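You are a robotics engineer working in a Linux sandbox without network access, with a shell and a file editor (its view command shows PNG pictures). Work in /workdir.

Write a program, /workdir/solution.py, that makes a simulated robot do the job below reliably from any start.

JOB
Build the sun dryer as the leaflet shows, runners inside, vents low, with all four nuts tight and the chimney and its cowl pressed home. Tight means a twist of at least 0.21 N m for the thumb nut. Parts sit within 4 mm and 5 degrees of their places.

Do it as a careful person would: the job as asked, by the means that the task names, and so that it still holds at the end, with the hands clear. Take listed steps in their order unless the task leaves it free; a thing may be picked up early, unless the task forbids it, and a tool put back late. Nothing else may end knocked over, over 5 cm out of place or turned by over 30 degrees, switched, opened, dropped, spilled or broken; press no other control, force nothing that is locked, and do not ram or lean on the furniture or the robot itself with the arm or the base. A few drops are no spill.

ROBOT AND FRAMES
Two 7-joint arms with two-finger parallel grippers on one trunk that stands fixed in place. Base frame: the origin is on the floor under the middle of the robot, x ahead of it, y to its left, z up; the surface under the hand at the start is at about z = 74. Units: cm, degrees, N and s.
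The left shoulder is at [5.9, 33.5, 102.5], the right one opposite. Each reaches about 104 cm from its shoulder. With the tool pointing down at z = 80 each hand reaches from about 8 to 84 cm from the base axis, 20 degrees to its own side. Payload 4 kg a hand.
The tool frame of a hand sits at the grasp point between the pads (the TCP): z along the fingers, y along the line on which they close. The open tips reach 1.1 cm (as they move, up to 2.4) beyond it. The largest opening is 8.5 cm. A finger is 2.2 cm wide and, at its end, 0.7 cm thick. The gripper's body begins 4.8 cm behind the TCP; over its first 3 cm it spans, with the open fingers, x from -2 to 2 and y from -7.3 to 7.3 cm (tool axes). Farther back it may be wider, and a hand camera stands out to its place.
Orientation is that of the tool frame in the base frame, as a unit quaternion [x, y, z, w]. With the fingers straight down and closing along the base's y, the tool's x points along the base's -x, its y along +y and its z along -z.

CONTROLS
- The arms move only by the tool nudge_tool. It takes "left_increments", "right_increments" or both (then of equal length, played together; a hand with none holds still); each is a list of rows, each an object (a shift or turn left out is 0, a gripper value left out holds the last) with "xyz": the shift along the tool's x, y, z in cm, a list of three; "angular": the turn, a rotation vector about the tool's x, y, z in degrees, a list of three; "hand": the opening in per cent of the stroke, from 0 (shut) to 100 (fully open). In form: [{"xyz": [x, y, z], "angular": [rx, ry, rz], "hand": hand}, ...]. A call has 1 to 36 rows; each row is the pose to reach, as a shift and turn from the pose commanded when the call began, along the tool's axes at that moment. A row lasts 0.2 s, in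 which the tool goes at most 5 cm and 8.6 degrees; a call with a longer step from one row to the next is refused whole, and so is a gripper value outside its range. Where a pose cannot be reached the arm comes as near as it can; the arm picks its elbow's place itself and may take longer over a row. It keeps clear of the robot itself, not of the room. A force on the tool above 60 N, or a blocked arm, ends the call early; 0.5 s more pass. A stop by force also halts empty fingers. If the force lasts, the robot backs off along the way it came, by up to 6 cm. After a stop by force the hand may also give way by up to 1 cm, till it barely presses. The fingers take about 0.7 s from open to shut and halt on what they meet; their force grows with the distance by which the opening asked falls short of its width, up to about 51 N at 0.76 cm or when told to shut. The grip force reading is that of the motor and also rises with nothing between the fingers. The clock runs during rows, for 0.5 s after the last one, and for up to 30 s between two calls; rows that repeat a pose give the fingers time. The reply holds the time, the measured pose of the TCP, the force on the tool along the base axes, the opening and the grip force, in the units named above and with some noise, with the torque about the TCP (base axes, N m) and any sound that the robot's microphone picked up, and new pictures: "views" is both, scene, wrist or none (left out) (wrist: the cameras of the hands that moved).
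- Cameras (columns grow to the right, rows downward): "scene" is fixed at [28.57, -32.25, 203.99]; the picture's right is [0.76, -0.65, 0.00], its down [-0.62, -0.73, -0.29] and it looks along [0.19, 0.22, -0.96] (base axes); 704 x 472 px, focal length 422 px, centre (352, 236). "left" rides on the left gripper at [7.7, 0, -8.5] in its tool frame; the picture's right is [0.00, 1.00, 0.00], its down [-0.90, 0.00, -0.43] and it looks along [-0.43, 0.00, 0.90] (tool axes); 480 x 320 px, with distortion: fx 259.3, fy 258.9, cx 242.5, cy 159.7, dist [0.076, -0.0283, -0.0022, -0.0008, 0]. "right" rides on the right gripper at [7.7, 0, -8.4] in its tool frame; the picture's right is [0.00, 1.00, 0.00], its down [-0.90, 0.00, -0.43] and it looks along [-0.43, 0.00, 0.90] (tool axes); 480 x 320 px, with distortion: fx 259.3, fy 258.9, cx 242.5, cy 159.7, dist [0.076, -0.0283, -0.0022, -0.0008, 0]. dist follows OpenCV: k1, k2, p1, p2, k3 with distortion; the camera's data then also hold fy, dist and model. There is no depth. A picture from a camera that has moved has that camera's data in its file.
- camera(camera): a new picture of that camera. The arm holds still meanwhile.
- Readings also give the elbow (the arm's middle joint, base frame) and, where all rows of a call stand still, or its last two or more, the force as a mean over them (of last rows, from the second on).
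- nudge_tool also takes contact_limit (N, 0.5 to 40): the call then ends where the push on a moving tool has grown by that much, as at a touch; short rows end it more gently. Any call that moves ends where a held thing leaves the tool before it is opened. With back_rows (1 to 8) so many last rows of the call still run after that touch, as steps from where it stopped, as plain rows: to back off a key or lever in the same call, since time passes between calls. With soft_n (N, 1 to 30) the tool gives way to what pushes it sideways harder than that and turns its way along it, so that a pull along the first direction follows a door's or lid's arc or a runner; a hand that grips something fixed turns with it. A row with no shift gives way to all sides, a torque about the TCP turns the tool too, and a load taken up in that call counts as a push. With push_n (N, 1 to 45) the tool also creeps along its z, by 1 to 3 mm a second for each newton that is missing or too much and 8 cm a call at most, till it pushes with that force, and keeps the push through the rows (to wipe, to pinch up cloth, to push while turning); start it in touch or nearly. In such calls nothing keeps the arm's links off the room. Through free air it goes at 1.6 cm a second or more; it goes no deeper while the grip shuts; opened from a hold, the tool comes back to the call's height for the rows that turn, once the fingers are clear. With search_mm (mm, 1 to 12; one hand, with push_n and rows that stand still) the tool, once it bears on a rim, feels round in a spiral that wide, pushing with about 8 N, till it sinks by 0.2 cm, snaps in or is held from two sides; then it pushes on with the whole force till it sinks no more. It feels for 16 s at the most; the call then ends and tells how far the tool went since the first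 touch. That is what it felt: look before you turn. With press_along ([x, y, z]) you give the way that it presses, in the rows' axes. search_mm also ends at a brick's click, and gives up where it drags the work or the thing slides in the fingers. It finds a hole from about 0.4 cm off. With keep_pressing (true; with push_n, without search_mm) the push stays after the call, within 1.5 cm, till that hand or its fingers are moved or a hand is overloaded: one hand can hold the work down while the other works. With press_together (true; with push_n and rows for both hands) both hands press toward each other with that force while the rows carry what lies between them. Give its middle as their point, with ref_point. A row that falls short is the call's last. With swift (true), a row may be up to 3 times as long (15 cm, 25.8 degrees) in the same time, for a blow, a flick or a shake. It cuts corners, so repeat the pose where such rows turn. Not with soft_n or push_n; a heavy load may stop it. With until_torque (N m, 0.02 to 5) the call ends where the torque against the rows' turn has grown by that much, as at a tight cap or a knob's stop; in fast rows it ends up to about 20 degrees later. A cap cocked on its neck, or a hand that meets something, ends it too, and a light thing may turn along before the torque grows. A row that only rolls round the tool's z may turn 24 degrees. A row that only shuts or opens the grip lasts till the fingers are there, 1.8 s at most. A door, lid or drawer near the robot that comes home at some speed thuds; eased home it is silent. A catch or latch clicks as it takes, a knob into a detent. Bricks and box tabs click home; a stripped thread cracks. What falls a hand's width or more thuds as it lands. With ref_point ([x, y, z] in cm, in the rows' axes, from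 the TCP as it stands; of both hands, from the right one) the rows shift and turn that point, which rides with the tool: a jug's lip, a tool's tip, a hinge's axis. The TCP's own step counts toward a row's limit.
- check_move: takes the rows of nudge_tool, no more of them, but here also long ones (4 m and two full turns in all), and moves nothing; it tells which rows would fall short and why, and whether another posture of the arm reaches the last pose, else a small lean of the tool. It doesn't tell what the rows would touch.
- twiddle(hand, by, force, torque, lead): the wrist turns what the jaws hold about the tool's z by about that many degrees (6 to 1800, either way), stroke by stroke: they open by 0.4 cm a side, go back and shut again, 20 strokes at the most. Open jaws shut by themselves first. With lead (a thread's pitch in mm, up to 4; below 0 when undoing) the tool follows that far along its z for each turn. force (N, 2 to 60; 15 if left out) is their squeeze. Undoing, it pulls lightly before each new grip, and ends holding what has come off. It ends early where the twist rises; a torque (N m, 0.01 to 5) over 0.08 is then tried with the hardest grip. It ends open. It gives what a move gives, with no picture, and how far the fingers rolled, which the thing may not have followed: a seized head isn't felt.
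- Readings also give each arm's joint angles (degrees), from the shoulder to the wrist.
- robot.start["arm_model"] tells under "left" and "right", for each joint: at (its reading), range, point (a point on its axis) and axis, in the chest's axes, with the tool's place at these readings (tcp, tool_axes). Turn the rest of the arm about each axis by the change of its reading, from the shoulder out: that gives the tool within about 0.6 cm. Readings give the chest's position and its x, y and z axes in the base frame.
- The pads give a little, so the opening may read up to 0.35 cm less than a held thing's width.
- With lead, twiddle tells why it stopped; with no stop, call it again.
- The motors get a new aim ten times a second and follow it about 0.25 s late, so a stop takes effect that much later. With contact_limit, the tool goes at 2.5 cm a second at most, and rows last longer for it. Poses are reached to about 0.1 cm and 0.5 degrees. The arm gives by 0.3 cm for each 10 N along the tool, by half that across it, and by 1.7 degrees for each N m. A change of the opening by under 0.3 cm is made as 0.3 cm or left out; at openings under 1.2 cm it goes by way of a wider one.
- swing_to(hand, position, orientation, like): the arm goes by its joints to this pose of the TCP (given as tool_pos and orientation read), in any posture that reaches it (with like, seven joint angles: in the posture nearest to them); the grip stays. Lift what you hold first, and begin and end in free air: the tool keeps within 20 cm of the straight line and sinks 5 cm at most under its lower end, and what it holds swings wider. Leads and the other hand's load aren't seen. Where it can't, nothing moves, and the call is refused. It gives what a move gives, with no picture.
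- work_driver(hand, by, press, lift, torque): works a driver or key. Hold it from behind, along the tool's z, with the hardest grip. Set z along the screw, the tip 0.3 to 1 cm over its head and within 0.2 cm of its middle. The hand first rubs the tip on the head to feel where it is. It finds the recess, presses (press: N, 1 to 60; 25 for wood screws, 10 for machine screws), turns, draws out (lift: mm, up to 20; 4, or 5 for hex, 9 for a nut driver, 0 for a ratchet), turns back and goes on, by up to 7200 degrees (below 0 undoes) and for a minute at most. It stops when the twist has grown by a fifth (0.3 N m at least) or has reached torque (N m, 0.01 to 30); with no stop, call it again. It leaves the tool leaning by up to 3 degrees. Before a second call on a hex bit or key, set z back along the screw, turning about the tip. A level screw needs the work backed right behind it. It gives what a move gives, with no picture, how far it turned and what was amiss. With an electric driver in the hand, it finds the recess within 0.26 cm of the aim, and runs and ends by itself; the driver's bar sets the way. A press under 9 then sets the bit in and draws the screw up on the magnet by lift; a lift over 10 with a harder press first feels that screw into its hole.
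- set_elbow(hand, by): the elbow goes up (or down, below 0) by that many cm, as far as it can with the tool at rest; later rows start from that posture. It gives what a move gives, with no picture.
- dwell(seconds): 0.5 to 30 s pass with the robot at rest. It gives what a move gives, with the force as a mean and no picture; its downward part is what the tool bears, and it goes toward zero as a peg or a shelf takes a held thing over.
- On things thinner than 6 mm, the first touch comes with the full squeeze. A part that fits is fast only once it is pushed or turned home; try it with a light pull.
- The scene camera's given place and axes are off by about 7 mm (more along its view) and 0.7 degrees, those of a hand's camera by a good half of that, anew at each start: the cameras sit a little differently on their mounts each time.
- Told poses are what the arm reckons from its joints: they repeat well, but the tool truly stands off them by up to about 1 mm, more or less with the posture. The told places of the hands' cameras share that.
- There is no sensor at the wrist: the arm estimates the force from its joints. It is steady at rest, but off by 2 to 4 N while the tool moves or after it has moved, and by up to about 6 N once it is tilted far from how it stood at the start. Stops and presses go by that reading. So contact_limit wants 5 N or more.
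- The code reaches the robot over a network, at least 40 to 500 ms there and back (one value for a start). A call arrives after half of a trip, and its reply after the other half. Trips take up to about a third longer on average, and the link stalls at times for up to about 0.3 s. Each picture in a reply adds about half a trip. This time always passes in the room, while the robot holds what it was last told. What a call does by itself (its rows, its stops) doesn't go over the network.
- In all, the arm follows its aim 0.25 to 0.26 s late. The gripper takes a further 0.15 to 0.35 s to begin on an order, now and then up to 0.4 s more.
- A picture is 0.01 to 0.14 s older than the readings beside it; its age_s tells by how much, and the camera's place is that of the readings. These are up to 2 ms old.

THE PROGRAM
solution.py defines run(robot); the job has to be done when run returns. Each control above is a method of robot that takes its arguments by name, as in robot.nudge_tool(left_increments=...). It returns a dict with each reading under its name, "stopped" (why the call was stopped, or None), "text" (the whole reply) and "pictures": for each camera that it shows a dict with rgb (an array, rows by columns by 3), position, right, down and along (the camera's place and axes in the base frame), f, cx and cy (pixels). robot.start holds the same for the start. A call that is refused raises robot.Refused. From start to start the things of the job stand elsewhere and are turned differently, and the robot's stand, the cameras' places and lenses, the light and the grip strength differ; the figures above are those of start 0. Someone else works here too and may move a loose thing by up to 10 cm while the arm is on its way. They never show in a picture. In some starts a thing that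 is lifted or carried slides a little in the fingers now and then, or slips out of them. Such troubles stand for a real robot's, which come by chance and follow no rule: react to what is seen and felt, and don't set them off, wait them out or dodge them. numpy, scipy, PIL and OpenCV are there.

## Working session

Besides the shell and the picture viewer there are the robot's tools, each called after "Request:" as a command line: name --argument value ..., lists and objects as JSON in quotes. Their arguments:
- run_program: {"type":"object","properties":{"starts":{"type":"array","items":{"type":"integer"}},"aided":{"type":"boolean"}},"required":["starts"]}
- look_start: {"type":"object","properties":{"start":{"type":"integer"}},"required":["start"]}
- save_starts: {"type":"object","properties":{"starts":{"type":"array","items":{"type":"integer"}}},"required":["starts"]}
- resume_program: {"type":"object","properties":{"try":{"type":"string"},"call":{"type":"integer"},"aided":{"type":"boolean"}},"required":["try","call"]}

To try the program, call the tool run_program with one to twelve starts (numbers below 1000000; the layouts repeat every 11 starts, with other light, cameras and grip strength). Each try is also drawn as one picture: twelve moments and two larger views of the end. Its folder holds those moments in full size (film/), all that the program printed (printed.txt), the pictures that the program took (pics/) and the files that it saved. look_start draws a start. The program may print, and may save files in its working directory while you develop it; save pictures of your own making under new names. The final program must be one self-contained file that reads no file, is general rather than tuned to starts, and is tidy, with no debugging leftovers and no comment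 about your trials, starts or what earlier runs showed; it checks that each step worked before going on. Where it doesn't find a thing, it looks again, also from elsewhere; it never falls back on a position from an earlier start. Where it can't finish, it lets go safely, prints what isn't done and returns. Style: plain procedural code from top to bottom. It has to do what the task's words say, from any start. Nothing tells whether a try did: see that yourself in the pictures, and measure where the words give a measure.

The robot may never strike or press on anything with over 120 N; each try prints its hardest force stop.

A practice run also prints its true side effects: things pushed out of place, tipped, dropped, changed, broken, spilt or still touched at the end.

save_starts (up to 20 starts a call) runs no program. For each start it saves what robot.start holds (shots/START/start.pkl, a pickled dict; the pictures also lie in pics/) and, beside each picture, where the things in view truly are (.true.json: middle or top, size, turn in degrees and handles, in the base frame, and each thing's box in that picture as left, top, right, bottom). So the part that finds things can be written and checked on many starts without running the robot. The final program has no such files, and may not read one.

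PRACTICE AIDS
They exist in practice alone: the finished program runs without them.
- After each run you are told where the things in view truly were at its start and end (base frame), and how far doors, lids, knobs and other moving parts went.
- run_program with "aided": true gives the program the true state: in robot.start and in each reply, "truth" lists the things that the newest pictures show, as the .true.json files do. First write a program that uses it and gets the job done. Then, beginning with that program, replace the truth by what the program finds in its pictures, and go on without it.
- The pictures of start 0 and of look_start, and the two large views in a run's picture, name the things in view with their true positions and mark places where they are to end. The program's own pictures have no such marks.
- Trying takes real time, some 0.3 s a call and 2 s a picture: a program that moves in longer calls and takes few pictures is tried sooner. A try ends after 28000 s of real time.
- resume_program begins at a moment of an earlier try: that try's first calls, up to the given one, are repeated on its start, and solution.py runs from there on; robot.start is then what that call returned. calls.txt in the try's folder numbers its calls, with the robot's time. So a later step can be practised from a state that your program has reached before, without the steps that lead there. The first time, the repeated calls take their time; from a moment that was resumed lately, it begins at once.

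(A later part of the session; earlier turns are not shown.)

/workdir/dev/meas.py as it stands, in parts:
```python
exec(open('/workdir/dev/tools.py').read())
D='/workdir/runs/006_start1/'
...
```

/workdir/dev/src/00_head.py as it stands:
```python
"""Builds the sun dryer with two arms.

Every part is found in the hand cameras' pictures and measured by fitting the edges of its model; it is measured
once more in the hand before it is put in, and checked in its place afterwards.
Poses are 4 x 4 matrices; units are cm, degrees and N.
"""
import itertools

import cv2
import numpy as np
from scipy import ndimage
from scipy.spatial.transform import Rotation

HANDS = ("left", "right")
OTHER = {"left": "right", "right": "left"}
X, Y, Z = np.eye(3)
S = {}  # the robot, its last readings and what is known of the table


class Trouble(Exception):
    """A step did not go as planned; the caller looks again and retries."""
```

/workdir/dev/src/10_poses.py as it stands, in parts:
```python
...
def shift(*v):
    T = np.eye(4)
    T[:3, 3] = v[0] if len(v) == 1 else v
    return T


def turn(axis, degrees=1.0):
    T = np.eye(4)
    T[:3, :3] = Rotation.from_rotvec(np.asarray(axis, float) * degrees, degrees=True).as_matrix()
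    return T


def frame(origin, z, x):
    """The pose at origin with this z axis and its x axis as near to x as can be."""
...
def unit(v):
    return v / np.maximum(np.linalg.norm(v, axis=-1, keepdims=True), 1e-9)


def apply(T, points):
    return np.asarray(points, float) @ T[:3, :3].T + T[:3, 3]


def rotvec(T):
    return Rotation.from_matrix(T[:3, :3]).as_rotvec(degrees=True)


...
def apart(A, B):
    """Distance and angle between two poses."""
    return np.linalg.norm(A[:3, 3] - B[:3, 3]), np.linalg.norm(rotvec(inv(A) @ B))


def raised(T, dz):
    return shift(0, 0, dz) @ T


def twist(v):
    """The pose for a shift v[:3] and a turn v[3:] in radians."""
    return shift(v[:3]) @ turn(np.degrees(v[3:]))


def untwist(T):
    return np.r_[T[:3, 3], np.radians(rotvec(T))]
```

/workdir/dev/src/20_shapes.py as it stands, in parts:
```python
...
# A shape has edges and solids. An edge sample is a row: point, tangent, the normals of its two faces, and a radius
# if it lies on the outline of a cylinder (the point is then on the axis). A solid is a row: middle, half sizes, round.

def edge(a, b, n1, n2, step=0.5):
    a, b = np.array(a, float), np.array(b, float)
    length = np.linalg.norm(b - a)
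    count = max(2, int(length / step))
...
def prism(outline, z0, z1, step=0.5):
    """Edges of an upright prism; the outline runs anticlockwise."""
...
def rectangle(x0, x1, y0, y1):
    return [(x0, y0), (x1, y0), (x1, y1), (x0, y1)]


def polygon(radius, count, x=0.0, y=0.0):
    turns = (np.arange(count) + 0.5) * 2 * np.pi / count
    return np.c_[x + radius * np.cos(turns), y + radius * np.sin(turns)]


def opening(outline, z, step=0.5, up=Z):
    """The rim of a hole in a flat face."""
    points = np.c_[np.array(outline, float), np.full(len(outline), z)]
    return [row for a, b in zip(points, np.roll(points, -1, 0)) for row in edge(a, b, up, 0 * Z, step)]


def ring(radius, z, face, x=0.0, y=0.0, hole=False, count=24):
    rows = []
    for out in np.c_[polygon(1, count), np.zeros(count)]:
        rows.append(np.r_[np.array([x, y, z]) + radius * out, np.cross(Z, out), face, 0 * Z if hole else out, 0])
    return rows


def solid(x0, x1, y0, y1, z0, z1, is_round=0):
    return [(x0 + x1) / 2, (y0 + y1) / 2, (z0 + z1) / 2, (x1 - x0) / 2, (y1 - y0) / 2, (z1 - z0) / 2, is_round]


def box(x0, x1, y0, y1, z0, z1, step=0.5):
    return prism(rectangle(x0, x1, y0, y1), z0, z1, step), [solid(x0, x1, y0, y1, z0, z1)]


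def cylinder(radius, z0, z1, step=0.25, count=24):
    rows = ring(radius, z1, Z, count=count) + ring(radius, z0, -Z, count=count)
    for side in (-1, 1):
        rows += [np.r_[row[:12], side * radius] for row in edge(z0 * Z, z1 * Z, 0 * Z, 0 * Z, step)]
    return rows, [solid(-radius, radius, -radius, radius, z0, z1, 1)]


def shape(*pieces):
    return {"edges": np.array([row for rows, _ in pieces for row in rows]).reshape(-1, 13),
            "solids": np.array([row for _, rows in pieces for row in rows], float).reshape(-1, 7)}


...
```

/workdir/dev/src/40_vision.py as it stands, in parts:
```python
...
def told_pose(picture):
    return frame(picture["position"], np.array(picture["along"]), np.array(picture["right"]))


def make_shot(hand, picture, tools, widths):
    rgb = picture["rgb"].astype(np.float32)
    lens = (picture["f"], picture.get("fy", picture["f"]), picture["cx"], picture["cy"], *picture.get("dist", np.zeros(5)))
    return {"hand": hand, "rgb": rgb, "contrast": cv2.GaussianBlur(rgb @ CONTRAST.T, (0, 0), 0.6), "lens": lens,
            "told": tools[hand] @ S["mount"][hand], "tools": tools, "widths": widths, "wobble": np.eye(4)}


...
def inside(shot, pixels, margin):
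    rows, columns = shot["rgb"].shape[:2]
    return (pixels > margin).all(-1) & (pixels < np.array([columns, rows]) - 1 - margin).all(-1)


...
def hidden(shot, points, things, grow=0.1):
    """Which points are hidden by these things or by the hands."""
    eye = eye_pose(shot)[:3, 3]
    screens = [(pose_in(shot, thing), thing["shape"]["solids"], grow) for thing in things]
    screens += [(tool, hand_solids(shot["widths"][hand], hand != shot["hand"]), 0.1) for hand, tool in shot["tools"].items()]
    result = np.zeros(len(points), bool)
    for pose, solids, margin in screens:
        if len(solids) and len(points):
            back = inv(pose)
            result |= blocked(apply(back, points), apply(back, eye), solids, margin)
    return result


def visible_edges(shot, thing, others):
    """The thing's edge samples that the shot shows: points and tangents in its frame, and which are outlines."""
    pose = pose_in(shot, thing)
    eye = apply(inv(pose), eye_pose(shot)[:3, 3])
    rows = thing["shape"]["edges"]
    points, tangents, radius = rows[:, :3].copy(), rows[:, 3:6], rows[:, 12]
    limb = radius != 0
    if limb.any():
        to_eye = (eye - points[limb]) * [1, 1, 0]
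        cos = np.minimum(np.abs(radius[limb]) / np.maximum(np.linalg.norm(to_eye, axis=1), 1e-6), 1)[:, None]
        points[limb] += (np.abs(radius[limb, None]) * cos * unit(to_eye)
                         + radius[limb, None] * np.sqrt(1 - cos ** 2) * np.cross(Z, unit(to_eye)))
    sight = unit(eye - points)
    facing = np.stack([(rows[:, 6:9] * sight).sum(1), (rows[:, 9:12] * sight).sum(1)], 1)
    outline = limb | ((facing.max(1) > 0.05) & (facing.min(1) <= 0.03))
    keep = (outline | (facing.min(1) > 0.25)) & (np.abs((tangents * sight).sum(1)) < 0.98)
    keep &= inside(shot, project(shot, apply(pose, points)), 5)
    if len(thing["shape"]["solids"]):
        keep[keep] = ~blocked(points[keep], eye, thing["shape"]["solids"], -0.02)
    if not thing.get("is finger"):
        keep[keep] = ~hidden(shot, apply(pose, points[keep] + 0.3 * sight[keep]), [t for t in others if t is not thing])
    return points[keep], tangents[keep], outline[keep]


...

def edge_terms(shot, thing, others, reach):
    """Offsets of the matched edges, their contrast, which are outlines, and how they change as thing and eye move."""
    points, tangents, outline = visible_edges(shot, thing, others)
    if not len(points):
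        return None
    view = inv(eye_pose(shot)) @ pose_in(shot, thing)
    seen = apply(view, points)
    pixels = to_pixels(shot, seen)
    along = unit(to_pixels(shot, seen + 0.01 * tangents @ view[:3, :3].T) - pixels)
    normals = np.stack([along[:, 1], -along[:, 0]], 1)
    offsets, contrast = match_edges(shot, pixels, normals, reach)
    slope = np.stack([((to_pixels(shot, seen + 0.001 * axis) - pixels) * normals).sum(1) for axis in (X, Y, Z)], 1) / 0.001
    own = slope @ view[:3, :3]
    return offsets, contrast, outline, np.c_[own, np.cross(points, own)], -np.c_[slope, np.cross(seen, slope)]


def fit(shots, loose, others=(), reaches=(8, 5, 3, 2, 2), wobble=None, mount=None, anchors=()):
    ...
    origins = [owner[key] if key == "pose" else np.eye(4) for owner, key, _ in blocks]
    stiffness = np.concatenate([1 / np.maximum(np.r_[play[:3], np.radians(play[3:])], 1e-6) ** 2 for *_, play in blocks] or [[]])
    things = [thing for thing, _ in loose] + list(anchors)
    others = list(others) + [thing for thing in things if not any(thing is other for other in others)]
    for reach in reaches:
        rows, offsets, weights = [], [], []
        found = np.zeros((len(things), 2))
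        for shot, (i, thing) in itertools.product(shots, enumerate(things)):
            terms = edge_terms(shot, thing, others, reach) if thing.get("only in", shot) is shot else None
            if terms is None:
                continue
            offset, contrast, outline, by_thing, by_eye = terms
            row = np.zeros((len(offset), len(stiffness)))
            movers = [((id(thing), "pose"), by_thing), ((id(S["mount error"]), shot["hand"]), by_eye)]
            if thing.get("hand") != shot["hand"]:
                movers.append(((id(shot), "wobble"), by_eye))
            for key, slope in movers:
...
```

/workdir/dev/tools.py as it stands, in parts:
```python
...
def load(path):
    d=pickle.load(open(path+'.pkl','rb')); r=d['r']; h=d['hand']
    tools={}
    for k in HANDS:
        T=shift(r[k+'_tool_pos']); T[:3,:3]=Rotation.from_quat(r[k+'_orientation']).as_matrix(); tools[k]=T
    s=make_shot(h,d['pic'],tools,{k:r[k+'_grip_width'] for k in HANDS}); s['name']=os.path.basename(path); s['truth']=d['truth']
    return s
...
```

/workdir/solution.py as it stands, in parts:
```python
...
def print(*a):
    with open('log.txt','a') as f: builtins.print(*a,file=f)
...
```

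View /workdir/view/a.png

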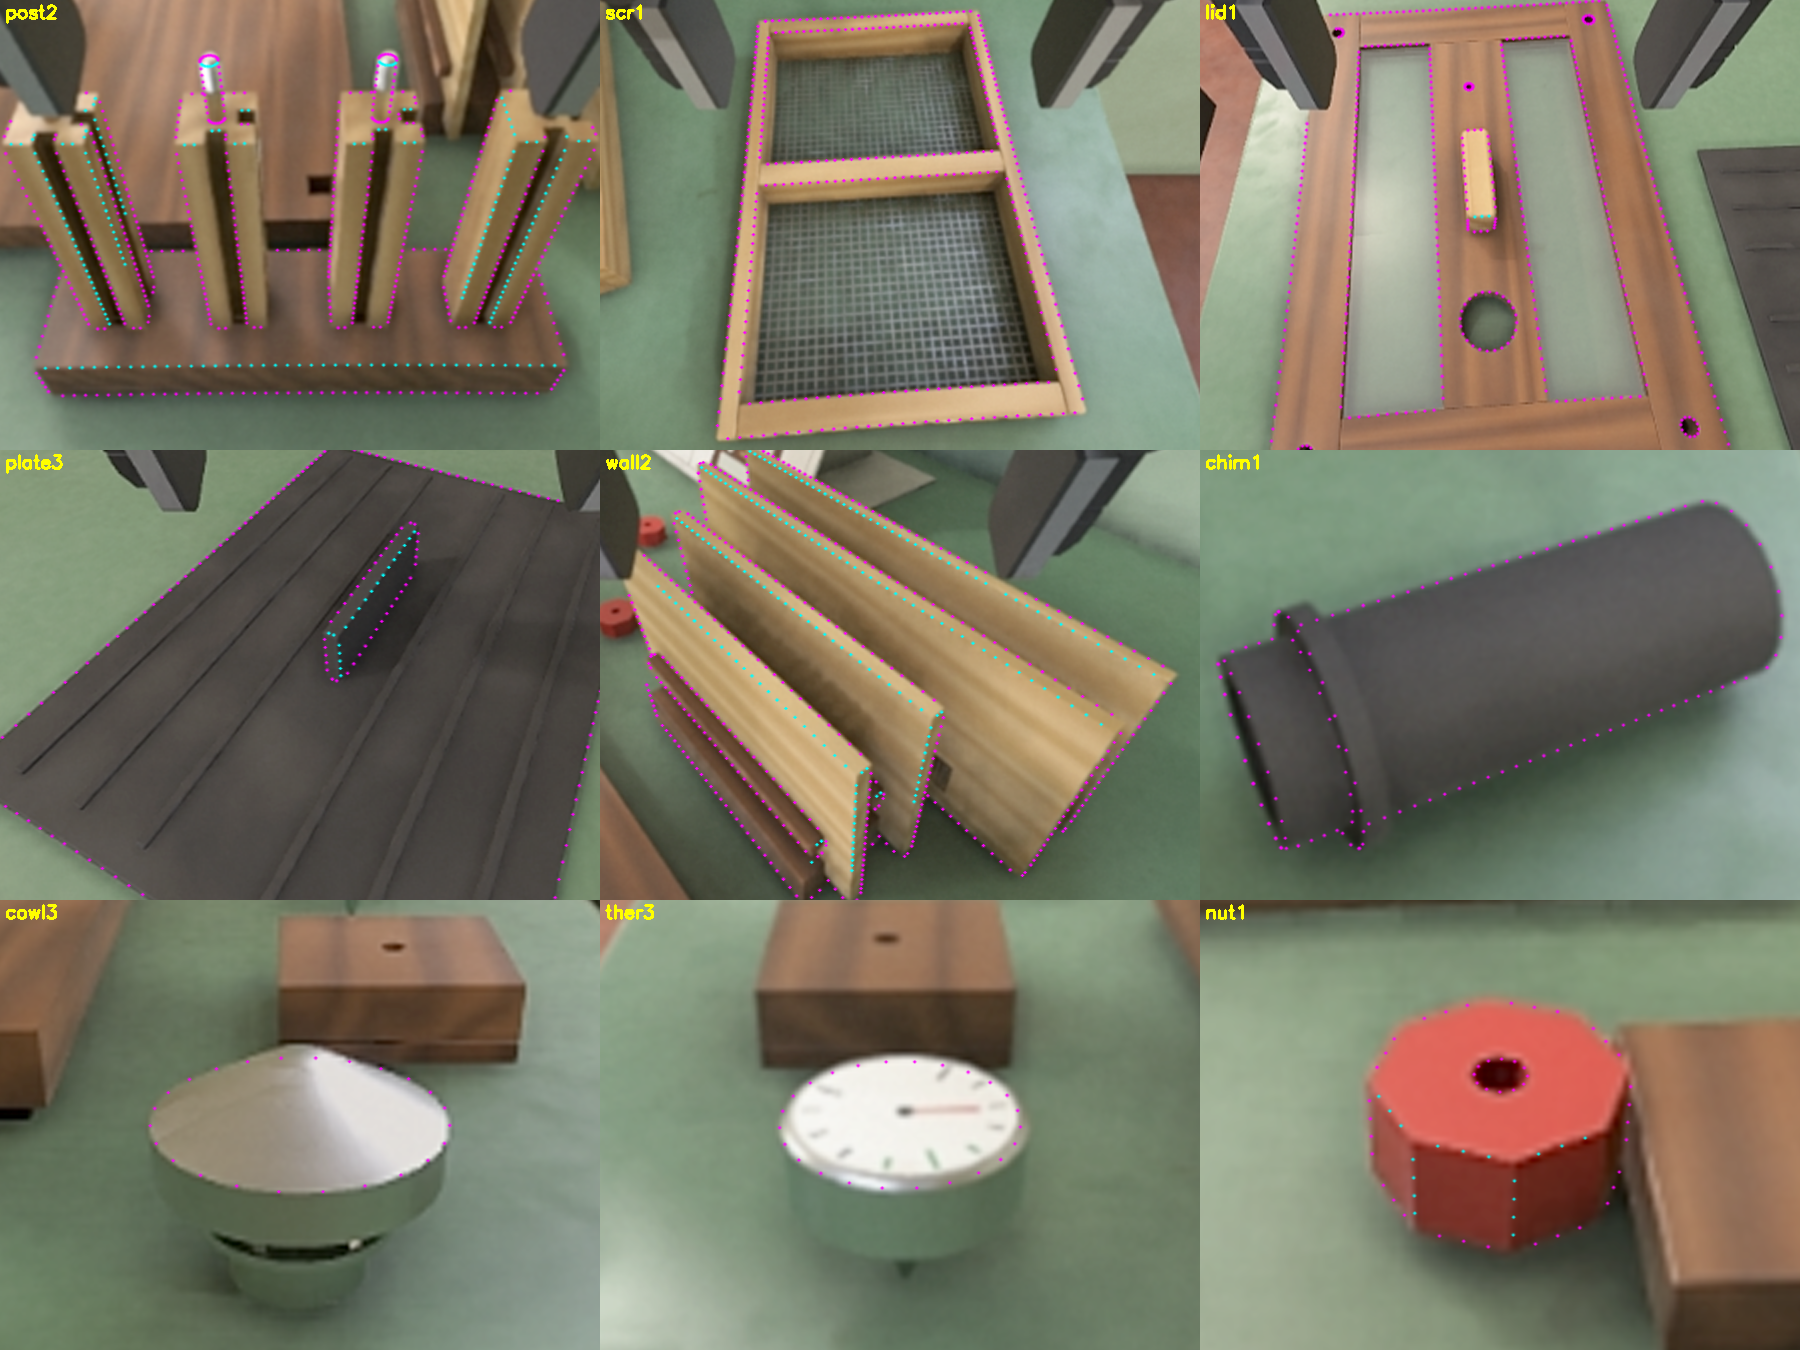

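```bash
cd /workdir
python3 - <<'EOF'
s=open('/workdir/dev/src/20_shapes.py').read()
s=s.replace("A solid is a row: middle, half sizes, round.","A solid is a row: middle, half sizes,\n# whether it is round, and its colour.\n\nPLAIN, DARK, LIGHT, BLACK, RED, WHITE = range(6)\n")
s=s.replace("def solid(x0, x1, y0, y1, z0, z1, is_round=0):","def solid(x0, x1, y0, y1, z0, z1, colour=PLAIN, is_round=0):").replace("(z1 - z0) / 2, is_round]","(z1 - z0) / 2, is_round, colour]")
s=s.replace("def box(x0, x1, y0, y1, z0, z1, step=0.5):","def box(x0, x1, y0, y1, z0, z1, colour=PLAIN, step=0.5):").replace("[solid(x0, x1, y0, y1, z0, z1)]","[solid(x0, x1, y0, y1, z0, z1, colour)]")
s=s.replace("def cylinder(radius, z0, z1, step=0.25, count=24):","def cylinder(radius, z0, z1, colour=PLAIN, step=0.25, count=24):").replace("z0, z1, 1)]","z0, z1, colour, 1)]")
s=s.replace('''def shape(*pieces):
    return {"edges": np.array([row for rows, _ in pieces for row in rows]).reshape(-1, 13),
            "solids": np.array([row for _, rows in pieces for row in rows], float).reshape(-1, 7)}
''','''def corners(row):
    outline = polygon(row[3], 12) if row[6] else np.array(rectangle(-row[3], row[3], -row[4], row[4]))
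    return row[:3] + np.array([(x, y, z) for z in (-row[5], row[5]) for x, y in outline])


def skeleton(solids, step=1.0):
    """Points along the edges of the solids, for finding collisions."""
    points = []
    for row in solids:
        low, high = np.split(corners(row), 2)
        for a, b in itertools.chain(zip(low, high), zip(low, np.roll(low, 1, 0)), zip(high, np.roll(high, 1, 0))):
            points += list(np.linspace(a, b, 2 + int(np.linalg.norm(b - a) / step)))
    return np.unique(np.round(points, 3), axis=0).reshape(-1, 3)


def shape(*pieces):
    solids = np.array([row for _, rows in pieces for row in rows], float).reshape(-1, 8)
    return {"edges": np.array([row for rows, _ in pieces for row in rows]).reshape(-1, 13),
            "solids": solids, "points": skeleton(solids)}


def depth_outside(points, solids):
    """The least distance of the points from the solids; below zero inside."""
    local = points[:, None] - solids[None, :, :3]
    over = np.abs(local) - solids[None, :, 3:6]
    radial = np.linalg.norm(local[..., :2], axis=2) - solids[None, :, 3]
    over[..., 0] = np.where(solids[:, 6] > 0, radial, over[..., 0])
    over[..., 1] = np.where(solids[:, 6] > 0, -9, over[..., 1])
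    return (np.linalg.norm(np.maximum(over, 0), axis=2) + np.minimum(over.max(2), 0)).min(initial=99)
''')
open('/workdir/dev/src/20_shapes.py','w').write(s)
s=open('/workdir/dev/src/00_head.py').read()
s=s.replace("import itertools","import functools\nimport itertools")
open('/workdir/dev/src/00_head.py','w').write(s)
s=open('/workdir/dev/src/40_vision.py').read()
s=s.replace('hand_solids(shot["widths"][hand], hand != shot["hand"]), 0.1)','hand_shape(shot["widths"][hand], hand != shot["hand"])["solids"], 0.1)')
s=s.replace('''    if not thing.get("is finger"):
        keep[keep] = ~hidden''','''    keep[keep] = ~hidden''')
s=s.replace('''thing, others, reach) if thing.get("only in", shot) is shot else None''','thing, others, reach)')
open('/workdir/dev/src/40_vision.py','w').write(s)
EOF
cat > dev/src/30_models.py <<'EOF'
# ---------------------------------------------------------------- the hand and the kit

FULL_OPENING = 8.5
DOWN = turn(Y, 180)  # fingers straight down, the camera on the side of -x
SOCKET_X, SOCKET_Y = 13.2, 9.2
CORNERS = ((-1, -1), (1, -1), (1, 1), (-1, 1))
WALL_HEIGHT, RUNNER_TOP, SCREEN_HEIGHT, LID_THICKNESS, LID_HOLES = 11.0, 4.4, 2.8, 1.2, 7.8
TENON, STUD, SPIGOT, CHIMNEY_HEIGHT, PLUG, STEM = 1.7, 2.3, 1.0, 7.5, 1.2, 2.0


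def finger_tip(width):
    """How far the finger tips reach beyond the TCP; they swing forward as they close."""
    return 2.4 + 5.7 * (np.sqrt(1 - (width / 11.4 - 0.1) ** 2) - 1)


def hand_shape(width, with_wrist=True):
    return rounded_hand_shape(round(float(width), 1), with_wrist)


@functools.cache
def rounded_hand_shape(width, with_wrist):
    tip, gap = finger_tip(width), width / 2
    rows = [solid(-2, 2, -4.3, 4.3, -9, -4.8)]
    for y0, y1, half, z0, z1 in ((gap, gap + 0.7, 1.1, tip - 4, tip), (gap + 0.6, gap + 1.3, 0.8, tip - 4, tip - 0.6),
                                 (gap + 0.1, gap + 3.2, 1.4, tip - 5.5, tip - 3.3),
                                 (max(gap - 1, 0.1), gap + 3.4, 1.95, tip - 8, tip - 4.3),
                                 (0, max(gap + 3.2, 6.4), 1.95, -9.5, tip - 6.3)):
        rows += [solid(-half, half, y0, y1, z0, z1), solid(-half, half, -y1, -y0, z0, z1)]
    if with_wrist:
        rows += [solid(-3.9, 3.9, -3.9, 3.9, -15, -8.5, is_round=1), solid(-4.7, 4.7, -4.7, 4.7, -35, -14, is_round=1),
                 solid(3, 10.3, -1.8, 1.8, -12.5, -7.3), solid(3, 8.5, -4.8, 4.8, -18.5, -14)]
    return shape(([], rows))


def base_shape():
    sockets = [(opening(np.array(rectangle(-0.7, 0.7, -0.7, 0.7)) + (SOCKET_X * x, SOCKET_Y * y), 0, 0.25), []) for x, y in CORNERS]
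    return shape(box(-15.5, 15.5, -11.5, 11.5, -2.0, 0, DARK, 0.7), *sockets)


def post_shape():
    """The origin is at the shoulder; the grooves face +x and +y."""
    side, groove, floor = 1.2, 0.34, 0.6
    outline = [(-side, -side), (side, -side), (side, -groove), (floor, -groove), (floor, groove), (side, groove),
               (side, side), (groove, side), (groove, floor), (-groove, floor), (-groove, side), (-side, side)]
    return shape((prism(outline, 0, WALL_HEIGHT, 0.4), [solid(-side, side, -side, side, 0, WALL_HEIGHT, LIGHT)]),
                 ([], [solid(-0.68, 0.68, -0.68, 0.68, -TENON, 0)]),
                 cylinder(0.265, WALL_HEIGHT, WALL_HEIGHT + STUD - 0.1, count=8))


def screen_shape():
    fields = [(opening(rectangle(x0, x1, -7, 7), SCREEN_HEIGHT), []) for x0, x1 in ((-11.5, -0.7), (0.7, 11.5))]
    bars = [solid(*bar, 0, SCREEN_HEIGHT, LIGHT) for bar in ((-12.7, 12.7, -7.8, -7), (-12.7, 12.7, 7, 7.8), (-12.7, -11.5, -7, 7),
                                                            (-0.7, 0.7, -7, 7), (11.5, 12.7, -7, 7))]
    return shape((prism(rectangle(-12.7, 12.7, -7.8, 7.8), 0, SCREEN_HEIGHT), bars + [solid(-11.5, 11.5, -7, 7, 0, 0.2)]), *fields)


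def lid_shape():
    top = LID_THICKNESS
    rims = opening(rectangle(-11.8, 11.8, -7.62, -2.6), top) + opening(rectangle(-11.8, 11.8, 2.6, 7.62), top)
    rims += ring(1.52, top, Z, LID_HOLES, hole=True) + ring(0.28, top, Z, -LID_HOLES, hole=True, count=10)
    for x, y in CORNERS:
        rims += ring(0.4, top, Z, SOCKET_X * x, SOCKET_Y * y, hole=True, count=12)
    bars = [solid(*bar, 0, top, DARK) for bar in ((-15, 15, -10.8, -7.6), (-15, 15, 7.6, 10.8), (-15, -11.8, -7.6, 7.6),
                                                  (11.8, 15, -7.6, 7.6), (-11.8, 6.4, -2.6, 2.6), (9.2, 11.8, -2.6, 2.6))]
    return shape((prism(rectangle(-15, 15, -10.8, 10.8), 0, top) + rims, bars + [solid(-11.8, 11.8, -7.6, 7.6, 0.05, top - 0.2)]),
                 box(-2.78, 2.78, -0.78, 0.78, top, 3.7, LIGHT))


def nut_shape():
    """The origin is under the boss; flats face x and y."""
    rims = ring(0.3, 1.7, Z, hole=True, count=10) + ring(0.3, 0, -Z, hole=True, count=10)
    return shape((prism(polygon(1.46, 8), 0.4, 1.7, 0.28) + rims, [solid(-1.35, 1.35, -1.35, 1.35, 0.4, 1.7, RED, 1)]),
                 cylinder(0.8, 0, 0.4, RED, count=16))


SHAPES = {
    "base": base_shape(),
    "post": post_shape(),
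    "end wall": shape(box(-8.5, 8.5, -0.31, 0.31, 0, WALL_HEIGHT, LIGHT), box(-7, 7, 0.3, 1.08, RUNNER_TOP - 1, RUNNER_TOP, DARK)),
    "vented wall": shape(box(-12.5, 12.5, -0.31, 0.31, 0, WALL_HEIGHT, LIGHT)),
    "heat plate": shape(box(-11.86, 11.86, -8.7, 8.7, 0, 0.2, BLACK), box(-3.48, 3.48, -0.3, 0.3, 0.2, 2.8, BLACK)),
    "screen": screen_shape(),
    "lid": lid_shape(),
    "nut": nut_shape(),
    "chimney": shape(cylinder(1.6, 0.4, CHIMNEY_HEIGHT, BLACK), cylinder(1.88, 0, 0.4, BLACK, 0.12), cylinder(1.5, -SPIGOT, 0, BLACK)),
    "cowl": shape((ring(2.4, 3.1, Z, hole=True, count=40), [solid(-2.4, 2.4, -2.4, 2.4, 2.2, 3.1, PLAIN, 1), solid(-2.4, 2.4, -2.4, 2.4, 3.05, 3.1, WHITE, 1),
                                                           solid(-0.8, 0.8, -0.8, 0.8, 3.1, 3.7, WHITE, 1), solid(-1.2, 1.2, -1.2, 1.2, 0, 2.2, PLAIN, 1)])),
    "thermometer": shape((ring(2.0, 3.25, Z, hole=True, count=40), [solid(-2, 2, -2, 2, STEM, 3.2, PLAIN, 1), solid(-1.9, 1.9, -1.9, 1.9, 3.2, 3.25, WHITE, 1),
                                                                   solid(-0.2, 0.2, -0.2, 0.2, 0, STEM, PLAIN, 1)])),
    "post rack": shape(box(-3, 3, -11, 11, 0, 2.6, DARK)),
    "wall rack": shape(box(-7, 7, -6.8, 6.8, 0, 3.4, DARK)),
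    "nut stand": shape(box(-9.5, 9.5, -2.2, 2.2, 0, 1.2, DARK)),
    "block": shape(box(-3, 3, -3, 3, 0, 2.4, DARK)),
}


def make_thing(kind, pose):
    return {"kind": kind, "shape": SHAPES[kind], "pose": pose}


EOF
cat > dev/src/50_arm.py <<'EOF'
# ---------------------------------------------------------------- the arms

JOINT_LIMITS = np.array([175, 126, 175, 145, 175, 117, 175.0])
MIRROR = {"left": np.eye(4), "right": np.diag([1.0, -1, 1, 1])}


def learn_arms(start):
    """Takes the shoulder's place and the links' lengths from the arm model; the right arm mirrors the left."""
    model = start["arm_model"]["left"]
    points = np.array(model["point"])
    S["shoulder"] = points[0] * [1, 1, 0] + np.array(start["chest position"]) + points[1] * Z
    S["links"] = [np.linalg.norm(a - b) for a, b in ((points[1], points[3]), (points[3], points[5]), (points[5], model["tcp"]))]


def spin(axis, degrees):
    return Rotation.from_rotvec(np.outer(degrees, axis), degrees=True).as_matrix()


def forward(hand, joints):
    """Tool poses for rows of joint angles, and the shoulder, elbow, wrist and TCP for each."""
    q = np.atleast_2d(joints)
    upper = spin(Z, -q[:, 0]) @ spin(Y, q[:, 1])
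    fore = upper @ spin(Z, q[:, 2]) @ spin(Y, q[:, 3])
    tool = fore @ spin(Z, q[:, 4]) @ spin(Y, q[:, 5]) @ spin(Z, q[:, 6] + 180)
    links = [np.tile(S["shoulder"], (len(q), 1))] + [length * axes[:, :, 2] for length, axes in zip(S["links"], (upper, fore, tool))]
    line = np.cumsum(np.stack(links, 1), 1)
    poses = np.tile(np.eye(4), (len(q), 1, 1))
    poses[:, :3, :3], poses[:, :3, 3] = tool, line[:, 3]
    return MIRROR[hand] @ poses @ MIRROR[hand], line @ MIRROR[hand][:3, :3]


def postures(hand, pose):
    """Joint angles that reach the pose, for a range of elbow places, and how awkward each is."""
    pose = MIRROR[hand] @ pose @ MIRROR[hand]
    upper, fore, tool = S["links"]
    to_wrist = pose[:3, 3] - tool * pose[:3, 2] - S["shoulder"]
    reach = np.linalg.norm(to_wrist)
    if not 25 < reach < upper + fore - 0.6:
        return np.zeros((0, 7)), np.zeros(0)
    bend = np.degrees(np.arccos((reach ** 2 - upper ** 2 - fore ** 2) / (2 * upper * fore)))
    lift = np.arccos((upper ** 2 + reach ** 2 - fore ** 2) / (2 * upper * reach))
    up, inward, ahead = frame(np.zeros(3), to_wrist, Z)[:3, :3].T
    swivel = np.arange(-10, 76, 5.0)
    elbow = np.cos(lift) * ahead + np.sin(lift) * (np.outer(np.cos(np.radians(swivel)), up) - np.outer(np.sin(np.radians(swivel)), inward))
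    q1, q2 = -np.degrees(np.arctan2(elbow[:, 1], elbow[:, 0])), np.degrees(np.arccos(elbow[:, 2]))
    axes = spin(Z, -q1) @ spin(Y, q2)
    forearm = np.einsum("nji,nj->ni", axes, to_wrist - upper * elbow)
    q3, q4 = np.degrees(np.arctan2(forearm[:, 1], forearm[:, 0])), np.full(len(swivel), bend)
    wrist = (axes @ spin(Z, q3) @ spin(Y, q4)).transpose(0, 2, 1) @ pose[:3, :3] @ np.diag([-1, -1, 1])
    q = np.c_[q1, q2, q3, q4, np.degrees(np.c_[np.arctan2(wrist[:, 1, 2], wrist[:, 0, 2]), np.arccos(wrist[:, 2, 2].clip(-1, 1)),
                                               np.arctan2(wrist[:, 2, 1], -wrist[:, 2, 0])])]
    room = np.c_[JOINT_LIMITS - np.abs(q), q[:, 5] - 5, q[:, 3] - 5]
    cost = ((swivel - 25) / 50) ** 2 + (np.maximum(0, 1 - room / [25, 20, 25, 20, 40, 20, 45, 25, 30]) ** 2).sum(1) * 3
    fine = (room > 5).all(1)
    return q[fine], cost[fine]


def best_posture(hand, pose, near=None):
    """The easiest joint angles for the pose (close to near, if given) and their cost; None if it is out of reach."""
    q, cost = postures(hand, pose)
    if near is not None and len(q):
        cost = cost + 1e3 * (np.abs(q - near).max(1) > 100)
    return (q[cost.argmin()], cost.min()) if len(q) and cost.min() < 1e3 else (None, np.inf)


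def strain(hand, poses):
    """How awkward the arm is at worst along these neighbouring poses; infinite where it cannot follow them."""
    q, worst = None, 0
    for pose in poses:
        q, cost = best_posture(hand, pose, q)
        worst = max(worst, cost)
        if q is None:
            break
    return worst


def command(name, **arguments):
    reply = getattr(S["robot"], name)(**arguments)
    if "left_tool_pos" in reply:
        S["readings"] = reply
    return reply


def reading(hand, name):
    return np.array(S["readings"][f"{hand}_{name}"], float)


def tool_pose(hand):
    pose = shift(reading(hand, "tool_pos"))
    pose[:3, :3] = Rotation.from_quat(reading(hand, "orientation")).as_matrix()
    return pose


def held(hand):
    return next((thing for thing in S["things"] if thing.get("hand") == hand), None)


def where(thing):
    return tool_pose(thing["hand"]) @ thing["pose"] if thing.get("hand") else thing["pose"]


def gap_between(pose_a, shape_a, pose_b, shape_b):
    """The distance between two shapes, if it is under a few cm."""
    gap = 99
    relative = inv(pose_a) @ pose_b
    for move, mine, theirs in ((relative, shape_a, shape_b), (inv(relative), shape_b, shape_a)):
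        points = apply(move, theirs["points"])
        near = ((points > mine["points"].min(0) - 4) & (points < mine["points"].max(0) + 4)).all(1)
        if near.any():
            gap = min(gap, depth_outside(points[near], mine["solids"]))
    return gap


def clearance(hand, pose, width, load=None, ignore=()):
    """The room that the hand, and a load given as (pose in the tool, shape), have at this pose."""
    bodies = [(pose, hand_shape(width))] + ([(pose @ load[0], load[1])] if load else [])
    gap = 99
    for body_pose, body in bodies:
        points = apply(body_pose, body["points"])
        low, high = points.min(0), points.max(0)
        gap = min(gap, low[2] - S["table"])
        for thing in S["things"]:
            if thing.get("hand") != hand and not any(thing is other for other in ignore):
                theirs = apply(where(thing), thing["shape"]["points"])
                if (theirs.min(0) < high + 4).all() and (theirs.max(0) > low - 4).all():
                    gap = min(gap, gap_between(body_pose, body, where(thing), thing["shape"]))
    return gap


def room_from_other_arm(hand, joints):
    """Roughly the least gap between this arm, at any of these postures, and the other one as it stands."""
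    def beads(side, q):
        poses, line = forward(side, q)
        points = [line[:, i] + (line[:, i + 1] - line[:, i]) * share for i in range(3) for share in (0.25, 0.5, 0.75, 1)]
        points += [poses[:, :3, :] @ point for point in ((6, 0, -10, 1), (4, 0, -16, 1), (0, 3.5, -5, 1), (0, -3.5, -5, 1))]
        return np.concatenate(points)
    mine, theirs = beads(hand, joints), beads(OTHER[hand], reading(OTHER[hand], "joint angles"))
    return np.linalg.norm(mine[:, None] - theirs[None], axis=2).min() - 11


def between(start, goal, step=4.0, degrees=7.5):
    """Poses in even steps along the straight way; the last is the goal."""
    distance, turned = apart(start, goal)
    count = int(max(1, np.ceil(distance / step), np.ceil(turned / degrees)))
    way = rotvec(inv(start) @ goal)
    return [shift((goal[:3, 3] - start[:3, 3]) * i / count) @ start @ turn(way, i / count) for i in range(1, count + 1)]


def follow(hand, poses, width=None, **options):
    """Runs the tool through the poses. Gives the reason if it was stopped on the way."""
    while len(poses):
        back = inv(tool_pose(hand))
        rows = []
        for pose in poses[:36]:
            if rows and np.linalg.norm(rotvec(back @ pose)) > 165:
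                break
            rows.append({"xyz": (back @ pose)[:3, 3].tolist(), "angular": rotvec(back @ pose).tolist()})
            if width is not None:
                rows[-1]["hand"] = float(np.clip(100 * width / FULL_OPENING, 0, 100))
        stopped = command("nudge_tool", **{hand + "_increments": rows}, **options)["stopped"]
        if stopped:
            return stopped
        poses = poses[len(rows):]
    return None


def move(hand, goal, step=4.0, degrees=7.5, **options):
    return follow(hand, between(tool_pose(hand), goal, step, degrees), **options)


def set_opening(hand, width):
    move(hand, tool_pose(hand), width=width)
    return float(reading(hand, "grip_width"))


def joint_way(hand, start, start_joints, goal, goal_joints):
    """Tool poses in row-sized steps as the joints go evenly from one posture to the other, and those postures."""
    shares = np.linspace(0, 1, 241)
    joints = start_joints + np.outer(shares, goal_joints - start_joints)
    poses, _ = forward(hand, joints)
    slip = inv(poses[0]) @ start
    travel = np.linalg.norm(np.diff(poses[:, :3, 3], axis=0), axis=1) / 4.3
    turning = Rotation.from_matrix(poses[:-1, :3, :3].transpose(0, 2, 1) @ poses[1:, :3, :3]).magnitude() / np.radians(7.6)
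    progress = np.r_[0, np.cumsum(np.maximum(travel, turning))]
    count = int(progress[-1] + apart(poses[0], start)[0] / 2) + 1
    picks = np.minimum(np.searchsorted(progress, progress[-1] * np.arange(1, count) / count), 240)
    return [poses[i] @ twist(untwist(slip) * (1 - shares[i])) for i in picks] + [goal], joints[list(picks) + [240]]


def overhead(hand, pose, height, joints):
    """A pose above this one at that height, drawn in toward the shoulder as far as need be, and its posture."""
    if pose[2, 3] >= height:
        return pose, joints
    inward = (apply(MIRROR[hand], S["shoulder"]) - pose[:3, 3]) * [1, 1, 0]
    for pull in (0, 2, 4, 7, 10, 14):
        above = shift(unit(inward) * pull) @ raised(pose, height - pose[2, 3])
        q, _ = best_posture(hand, above, joints)
        if q is not None:
            return above, q
    return None, None


def plan_way(hand, goal, width):
    """A free way to the goal: the poses up, across and down, and the posture across; None if there is none."""
    start, start_joints = tool_pose(hand), reading(hand, "joint angles")
    goal_joints, _ = best_posture(hand, goal)
    if goal_joints is None:
        return None
    thing = held(hand)
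    load = (thing["pose"], thing["shape"]) if thing else None
    needed = min(2.0, clearance(hand, start, width, load) - 0.1, clearance(hand, goal, width, load) - 0.1)
    lowest, highest = sorted((start[2, 3], goal[2, 3]))
    for height in [lowest, highest] + [z for z in S["table"] + np.arange(16, 46, 5.0) if z > highest + 1]:
        (first, q1), (second, q2) = overhead(hand, start, height, start_joints), overhead(hand, goal, height, goal_joints)
        if first is None or second is None:
            continue
        across, joints = joint_way(hand, first, q1, second, q2)
        way = ([] if first is start else between(start, first), across, [] if second is goal else between(second, goal))
        poses = [start] + way[0] + way[1] + way[2]
        halves = [pose for a, b in zip(poses, poses[1:]) for pose in between(a, b, 2.5, 5)]
        if all(clearance(hand, pose, width, load) >= needed for pose in halves):
            return way, q2, room_from_other_arm(hand, np.vstack([joints, goal_joints]))
    return None


def travel(hand, goal, width=None):
    """Takes the tool to the goal, round everything that is known; the other arm makes way if it has to."""
    widest = max(float(reading(hand, "grip_width")), width or 0)
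    plan = plan_way(hand, goal, widest)
    if (plan is None or plan[2] < 4) and not parked(OTHER[hand]) and not held(OTHER[hand]):
        park(OTHER[hand])
        plan = plan_way(hand, goal, widest)
    if plan is None:
        raise Trouble(f"no free way for the {hand} hand")
    (up, across, down), posture, _ = plan
    stopped = follow(hand, up + across + down, width)
    if not stopped and not arrived(hand, goal):
        stopped = swing(hand, across[-1], posture) or follow(hand, down)
    if stopped or not arrived(hand, goal):
        raise Trouble(f"the {hand} hand did not get there ({stopped})")


def arrived(hand, goal):
    distance, turned = apart(tool_pose(hand), goal)
    return distance < 0.6 and turned < 2


def swing(hand, goal, posture):
    try:
        return command("swing_to", hand=hand, position=goal[:3, 3].tolist(), like=posture.tolist(),
                       orientation=Rotation.from_matrix(goal[:3, :3]).as_quat().tolist())["stopped"]
    except S["robot"].Refused as refusal:
        return str(refusal)


def parking_place(hand):
    return apply(MIRROR[hand], (42, 42, S["table"] + 32))


def parked(hand):
    return np.linalg.norm(tool_pose(hand)[:3, 3] - parking_place(hand)) < 3


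def park(hand):
    """Puts the hand high up on its own side, turned no more than it need be."""
    roll = reading(hand, "joint angles")[6]
    choices = [shift(parking_place(hand)) @ turn(Z, yaw) @ DOWN for yaw in range(0, 360, 20)]
    choices = [(pose, *best_posture(hand, pose)) for pose in choices]
    goal = min(choices, key=lambda c: np.inf if c[1] is None else c[2] + abs(c[1][6] - roll) / 90)[0]
    plan = plan_way(hand, goal, float(reading(hand, "grip_width")))
    if plan is None:
        move(hand, raised(tool_pose(hand), 8), contact_limit=12)
        plan = plan_way(hand, goal, float(reading(hand, "grip_width")))
    if plan is None or follow(hand, sum(plan[0], [])) or (not arrived(hand, goal) and swing(hand, goal, plan[1])):
        raise Trouble(f"the {hand} hand cannot get out of the way")


def photo(hand):
    picture = command("camera", camera=hand)["pictures"][hand]
    return make_shot(hand, picture, {side: tool_pose(side) for side in HANDS}, {side: float(reading(side, "grip_width")) for side in HANDS})


def viewpoint(hand, target, distance, yaw, dip):
    """The tool pose from which the hand's camera looks at the target, heading by yaw and dip degrees downward."""
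    axes = (turn(Z, yaw) @ turn(Y, dip))[:3, :3]
    return frame(target - distance * axes[:, 0], axes[:, 0], axes[:, 1]) @ inv(S["mount"][hand])


def begin(robot):
    start = robot.start
    S.update(robot=robot, readings=start, things=[], table=74.0)
    learn_arms(start)
    S["mount"] = {hand: inv(tool_pose(hand)) @ told_pose(start["pictures"][hand]) for hand in HANDS}
    S["mount error"] = {hand: np.eye(4) for hand in HANDS}


EOF
cat > dev/debug.py <<'EOF'
# ---- dev-only instrumentation
import pickle as _pk, time as _time, traceback as _tb, os as _os
np.set_printoptions(precision=2,suppress=True,linewidth=200)
_T0=_time.time(); _N=[0,0]
def log(*a):
    with open('log.txt','a') as f: print(*a,file=f)
_command=command
def command(name,**k):
    c0=_time.process_time()
    try: r=_command(name,**k)
    except S['robot'].Refused as e:
        log('REFUSED',name,e); raise
    _N[0]+=1
    h='left' if 'left_increments' in k else 'right' if 'right_increments' in k else k.get('hand')
    st=[f.name for f in _tb.extract_stack()[:-1] if f.name not in('command','follow','move','<module>','run','<lambda>','<genexpr>','<listcomp>')][-3:]
    if name=='camera': _N.append(r); del _N[2:-1]
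    elif h in HANDS and 'left_tool_pos' in r:
        o={a:b for a,b in k.items() if not a.endswith('increments') and a not in('hand','position','orientation','like')}
        log(f"#{_N[0]} t={r['t']} rt={_time.time()-_T0:.0f} {'/'.join(st)} {h[0]} {name[:5]} n={len(k.get(h+'_increments',[]))} {o or ''} p={r[h+'_tool_pos']} F={r[h+'_wrist_force']} T={r[h+'_wrist_torque']} w={r[h+'_grip_width']} q={np.round(r[h+'_joint angles']).astype(int).tolist()} {r['stopped'] or ''}",
            *[l for l in r['text'].split('\n') if not l.startswith(('left_','right_','t:','chest','stopped'))])
    return r
_photo=photo
def photo(hand):
    s=_photo(hand); _N[1]+=1; r=_N[-1]; s['name']='s%03d'%_N[1]
    _pk.dump(dict(pic=r['pictures'][hand],hand=hand,r={k:v for k,v in S['readings'].items() if k not in('pictures','text','truth','arm_model')},truth=r.get('truth'),
        mount=S['mount'],err=S['mount error'],table=S['table'],things=[{k:v for k,v in t.items() if k in('kind','pose','hand','placed')} for t in S['things']]),open(s['name']+'.pkl','wb'))
    log(f"#{_N[0]} photo {hand} {s['name']}")
    return s
EOF
cat > dev/build.sh <<'EOF'
#!/bin/bash
# build.sh [main.py] : sources (+ debug + a dev main)
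cd /workdir; cat dev/src/*.py > solution.py
if [ -n "$1" ]; then cat dev/debug.py "$@" >> solution.py; fi
python3 -c "compile(open('/workdir/solution.py').read(),'s','exec')"
EOF
chmod +x dev/build.sh
cat > dev/m_survey.py <<'EOF'
def run(robot):
    begin(robot)
    S['things'].append({'kind':'all','shape':shape(box(20,110,-90,70,0,17)),'pose':shift(0,0,74)})
    for hand,side in (('left',1),('right',-1)):
        for (x,y),d,yaw,dip in (((52,-10),44,20,75),((52,-10),36,110,55),((52,-10),30,200,85),((68,-10+10*side),46,90,70),((34,-10+10*side),46,90,75),((44,-10+45*side),48,90,75),((64,-10+45*side),46,40,70)):
            travel(hand,viewpoint(hand,np.array([x,y,74.]),d,side*yaw,dip),8.5)
            photo(hand)
EOF
python3 - <<'EOF'
s=open('/workdir/dev/tools.py').read()
s=s.replace("    tools={}\n","    tools={}\n    if 'mount' in d: S['mount']=d['mount']\n").replace("s['truth']=d['truth']","s['truth']=d['truth']; s['d']=d")
s+='''
def start_of(n):
    d=pickle.load(open(f'/workdir/shots/{n}/start.pkl','rb')); learn_arms(d); S.update(readings=d,things=[],table=74.0); return d
def restore(s):
    d=s['d']; S['mount']=d['mount']; S['mount error']=dict(d['err']); S['table']=d['table']; S['readings']=d['r']
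    S['things']=[{**t,'shape':SHAPES[t['kind']]} for t in d['things'] if t['kind'] in SHAPES]; return S['things']
start_of(0)
'''
open('/workdir/dev/tools.py','w').write(s)
EOF
cat > dev/t.py <<'EOF'
exec(open('/workdir/dev/tools.py').read())
for h in HANDS:
    print(forward(h,reading(h,'joint angles'))[0][0]-tool_pose(h)); q,c=best_posture(h,tool_pose(h)); print(q,c,reading(h,'joint angles'),abs(forward(h,q)[0][0]-tool_pose(h)).max())
for hand,side in (('left',1),('right',-1)):
    for (x,y),d,yaw,dip in (((52,-10),44,20,75),((52,-10),36,110,55),((52,-10),30,200,85),((68,-10+10*side),46,90,70),((34,-10+10*side),46,90,75),((44,-10+45*side),48,90,75),((64,-10+45*side),46,40,70)):
        T=viewpoint(hand,np.array([x,y,74.]),d,side*yaw,dip); print(T[:3,3],best_posture(hand,T))
EOF
python3 dev/t.py
```

```text
[[ 0.    -0.002  0.     0.838]
 [-0.002  0.    -0.001 -0.06 ]
 [-0.    -0.001 -0.    -0.421]
 [ 0.     0.     0.     0.   ]]
[-20.416  35.534 -67.103  81.201  32.713  84.321 134.214] 0.11631017543992306 [ -8.2  28.3 -40.9  80.1  18.6  78.3 146.9] 2.842170943040401e-14
[[ 0.     0.     0.001  0.928]
 [ 0.    -0.     0.001  0.146]
 [-0.001  0.001  0.    -0.525]
 [ 0.     0.     0.     0.   ]]
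[-19.871  34.419 -60.774  86.724  30.443  76.798 136.372] 0.1001518513674826 [-14.3  32.1 -49.9  85.5  25.   74.  141.8] 1.4210854715202004e-14
[ 46.958 -11.835 106.791] (array([ 38.519,  51.806, -22.407,  23.488,   7.886, 109.836, 109.199]), np.float64(1.6875719414650272))
[ 55.991 -20.964  96.425] (None, inf)
[ 50.468 -10.558  93.277] (array([ 38.226,  46.687, -33.373,  66.813,  45.997,  74.356, -96.108]), np.float64(0.0))
[ 68.     -8.887 108.077] (None, inf)
[ 34.     -5.883 108.722] (array([ 14.528,  23.387, -54.469,  79.638,  14.851,  76.78 ,  22.734]), np.float64(0.0))
[ 44.     28.599 110.654] (array([-52.85 ,  18.352, -70.357,  86.174,   7.233,  84.519,  73.4  ]), np.float64(0.0))
[ 57.192  29.288 108.077] (array([-15.659,  34.898, -37.635,  57.397,  15.964,  96.546, 124.243]), np.float64(0.0))
[ 46.958  -8.165 106.791] (array([  5.347,  32.736, -40.412,  65.184,  11.331,  93.818, 118.388]), np.float64(0.0))
[55.991  0.964 96.425] (array([ 29.661,  53.385, -23.487,  40.227,  22.773,  97.46 ,  25.648]), np.float64(0.01158684875968665))
[50.468 -9.442 93.277] (array([  7.623,  32.092, -46.462,  99.752,  50.245,  59.547, -95.584]), np.float64(0.0))
[ 68.    -11.113 108.077] (None, inf)
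[ 34.    -14.117 108.722] (array([-55.034,  16.057, -99.604,  99.888,   8.583,  75.568,  44.457]), np.float64(0.0))
[ 44.    -48.599 110.654] (array([-63.867,  22.956, -54.153,  76.332,   8.189,  91.901, 101.754]), np.float64(0.0))
[ 57.192 -49.288 108.077] (array([-34.518,  40.292, -40.525,  48.511,  21.903, 102.345, 144.524]), np.float64(0.5367830320574186))
```

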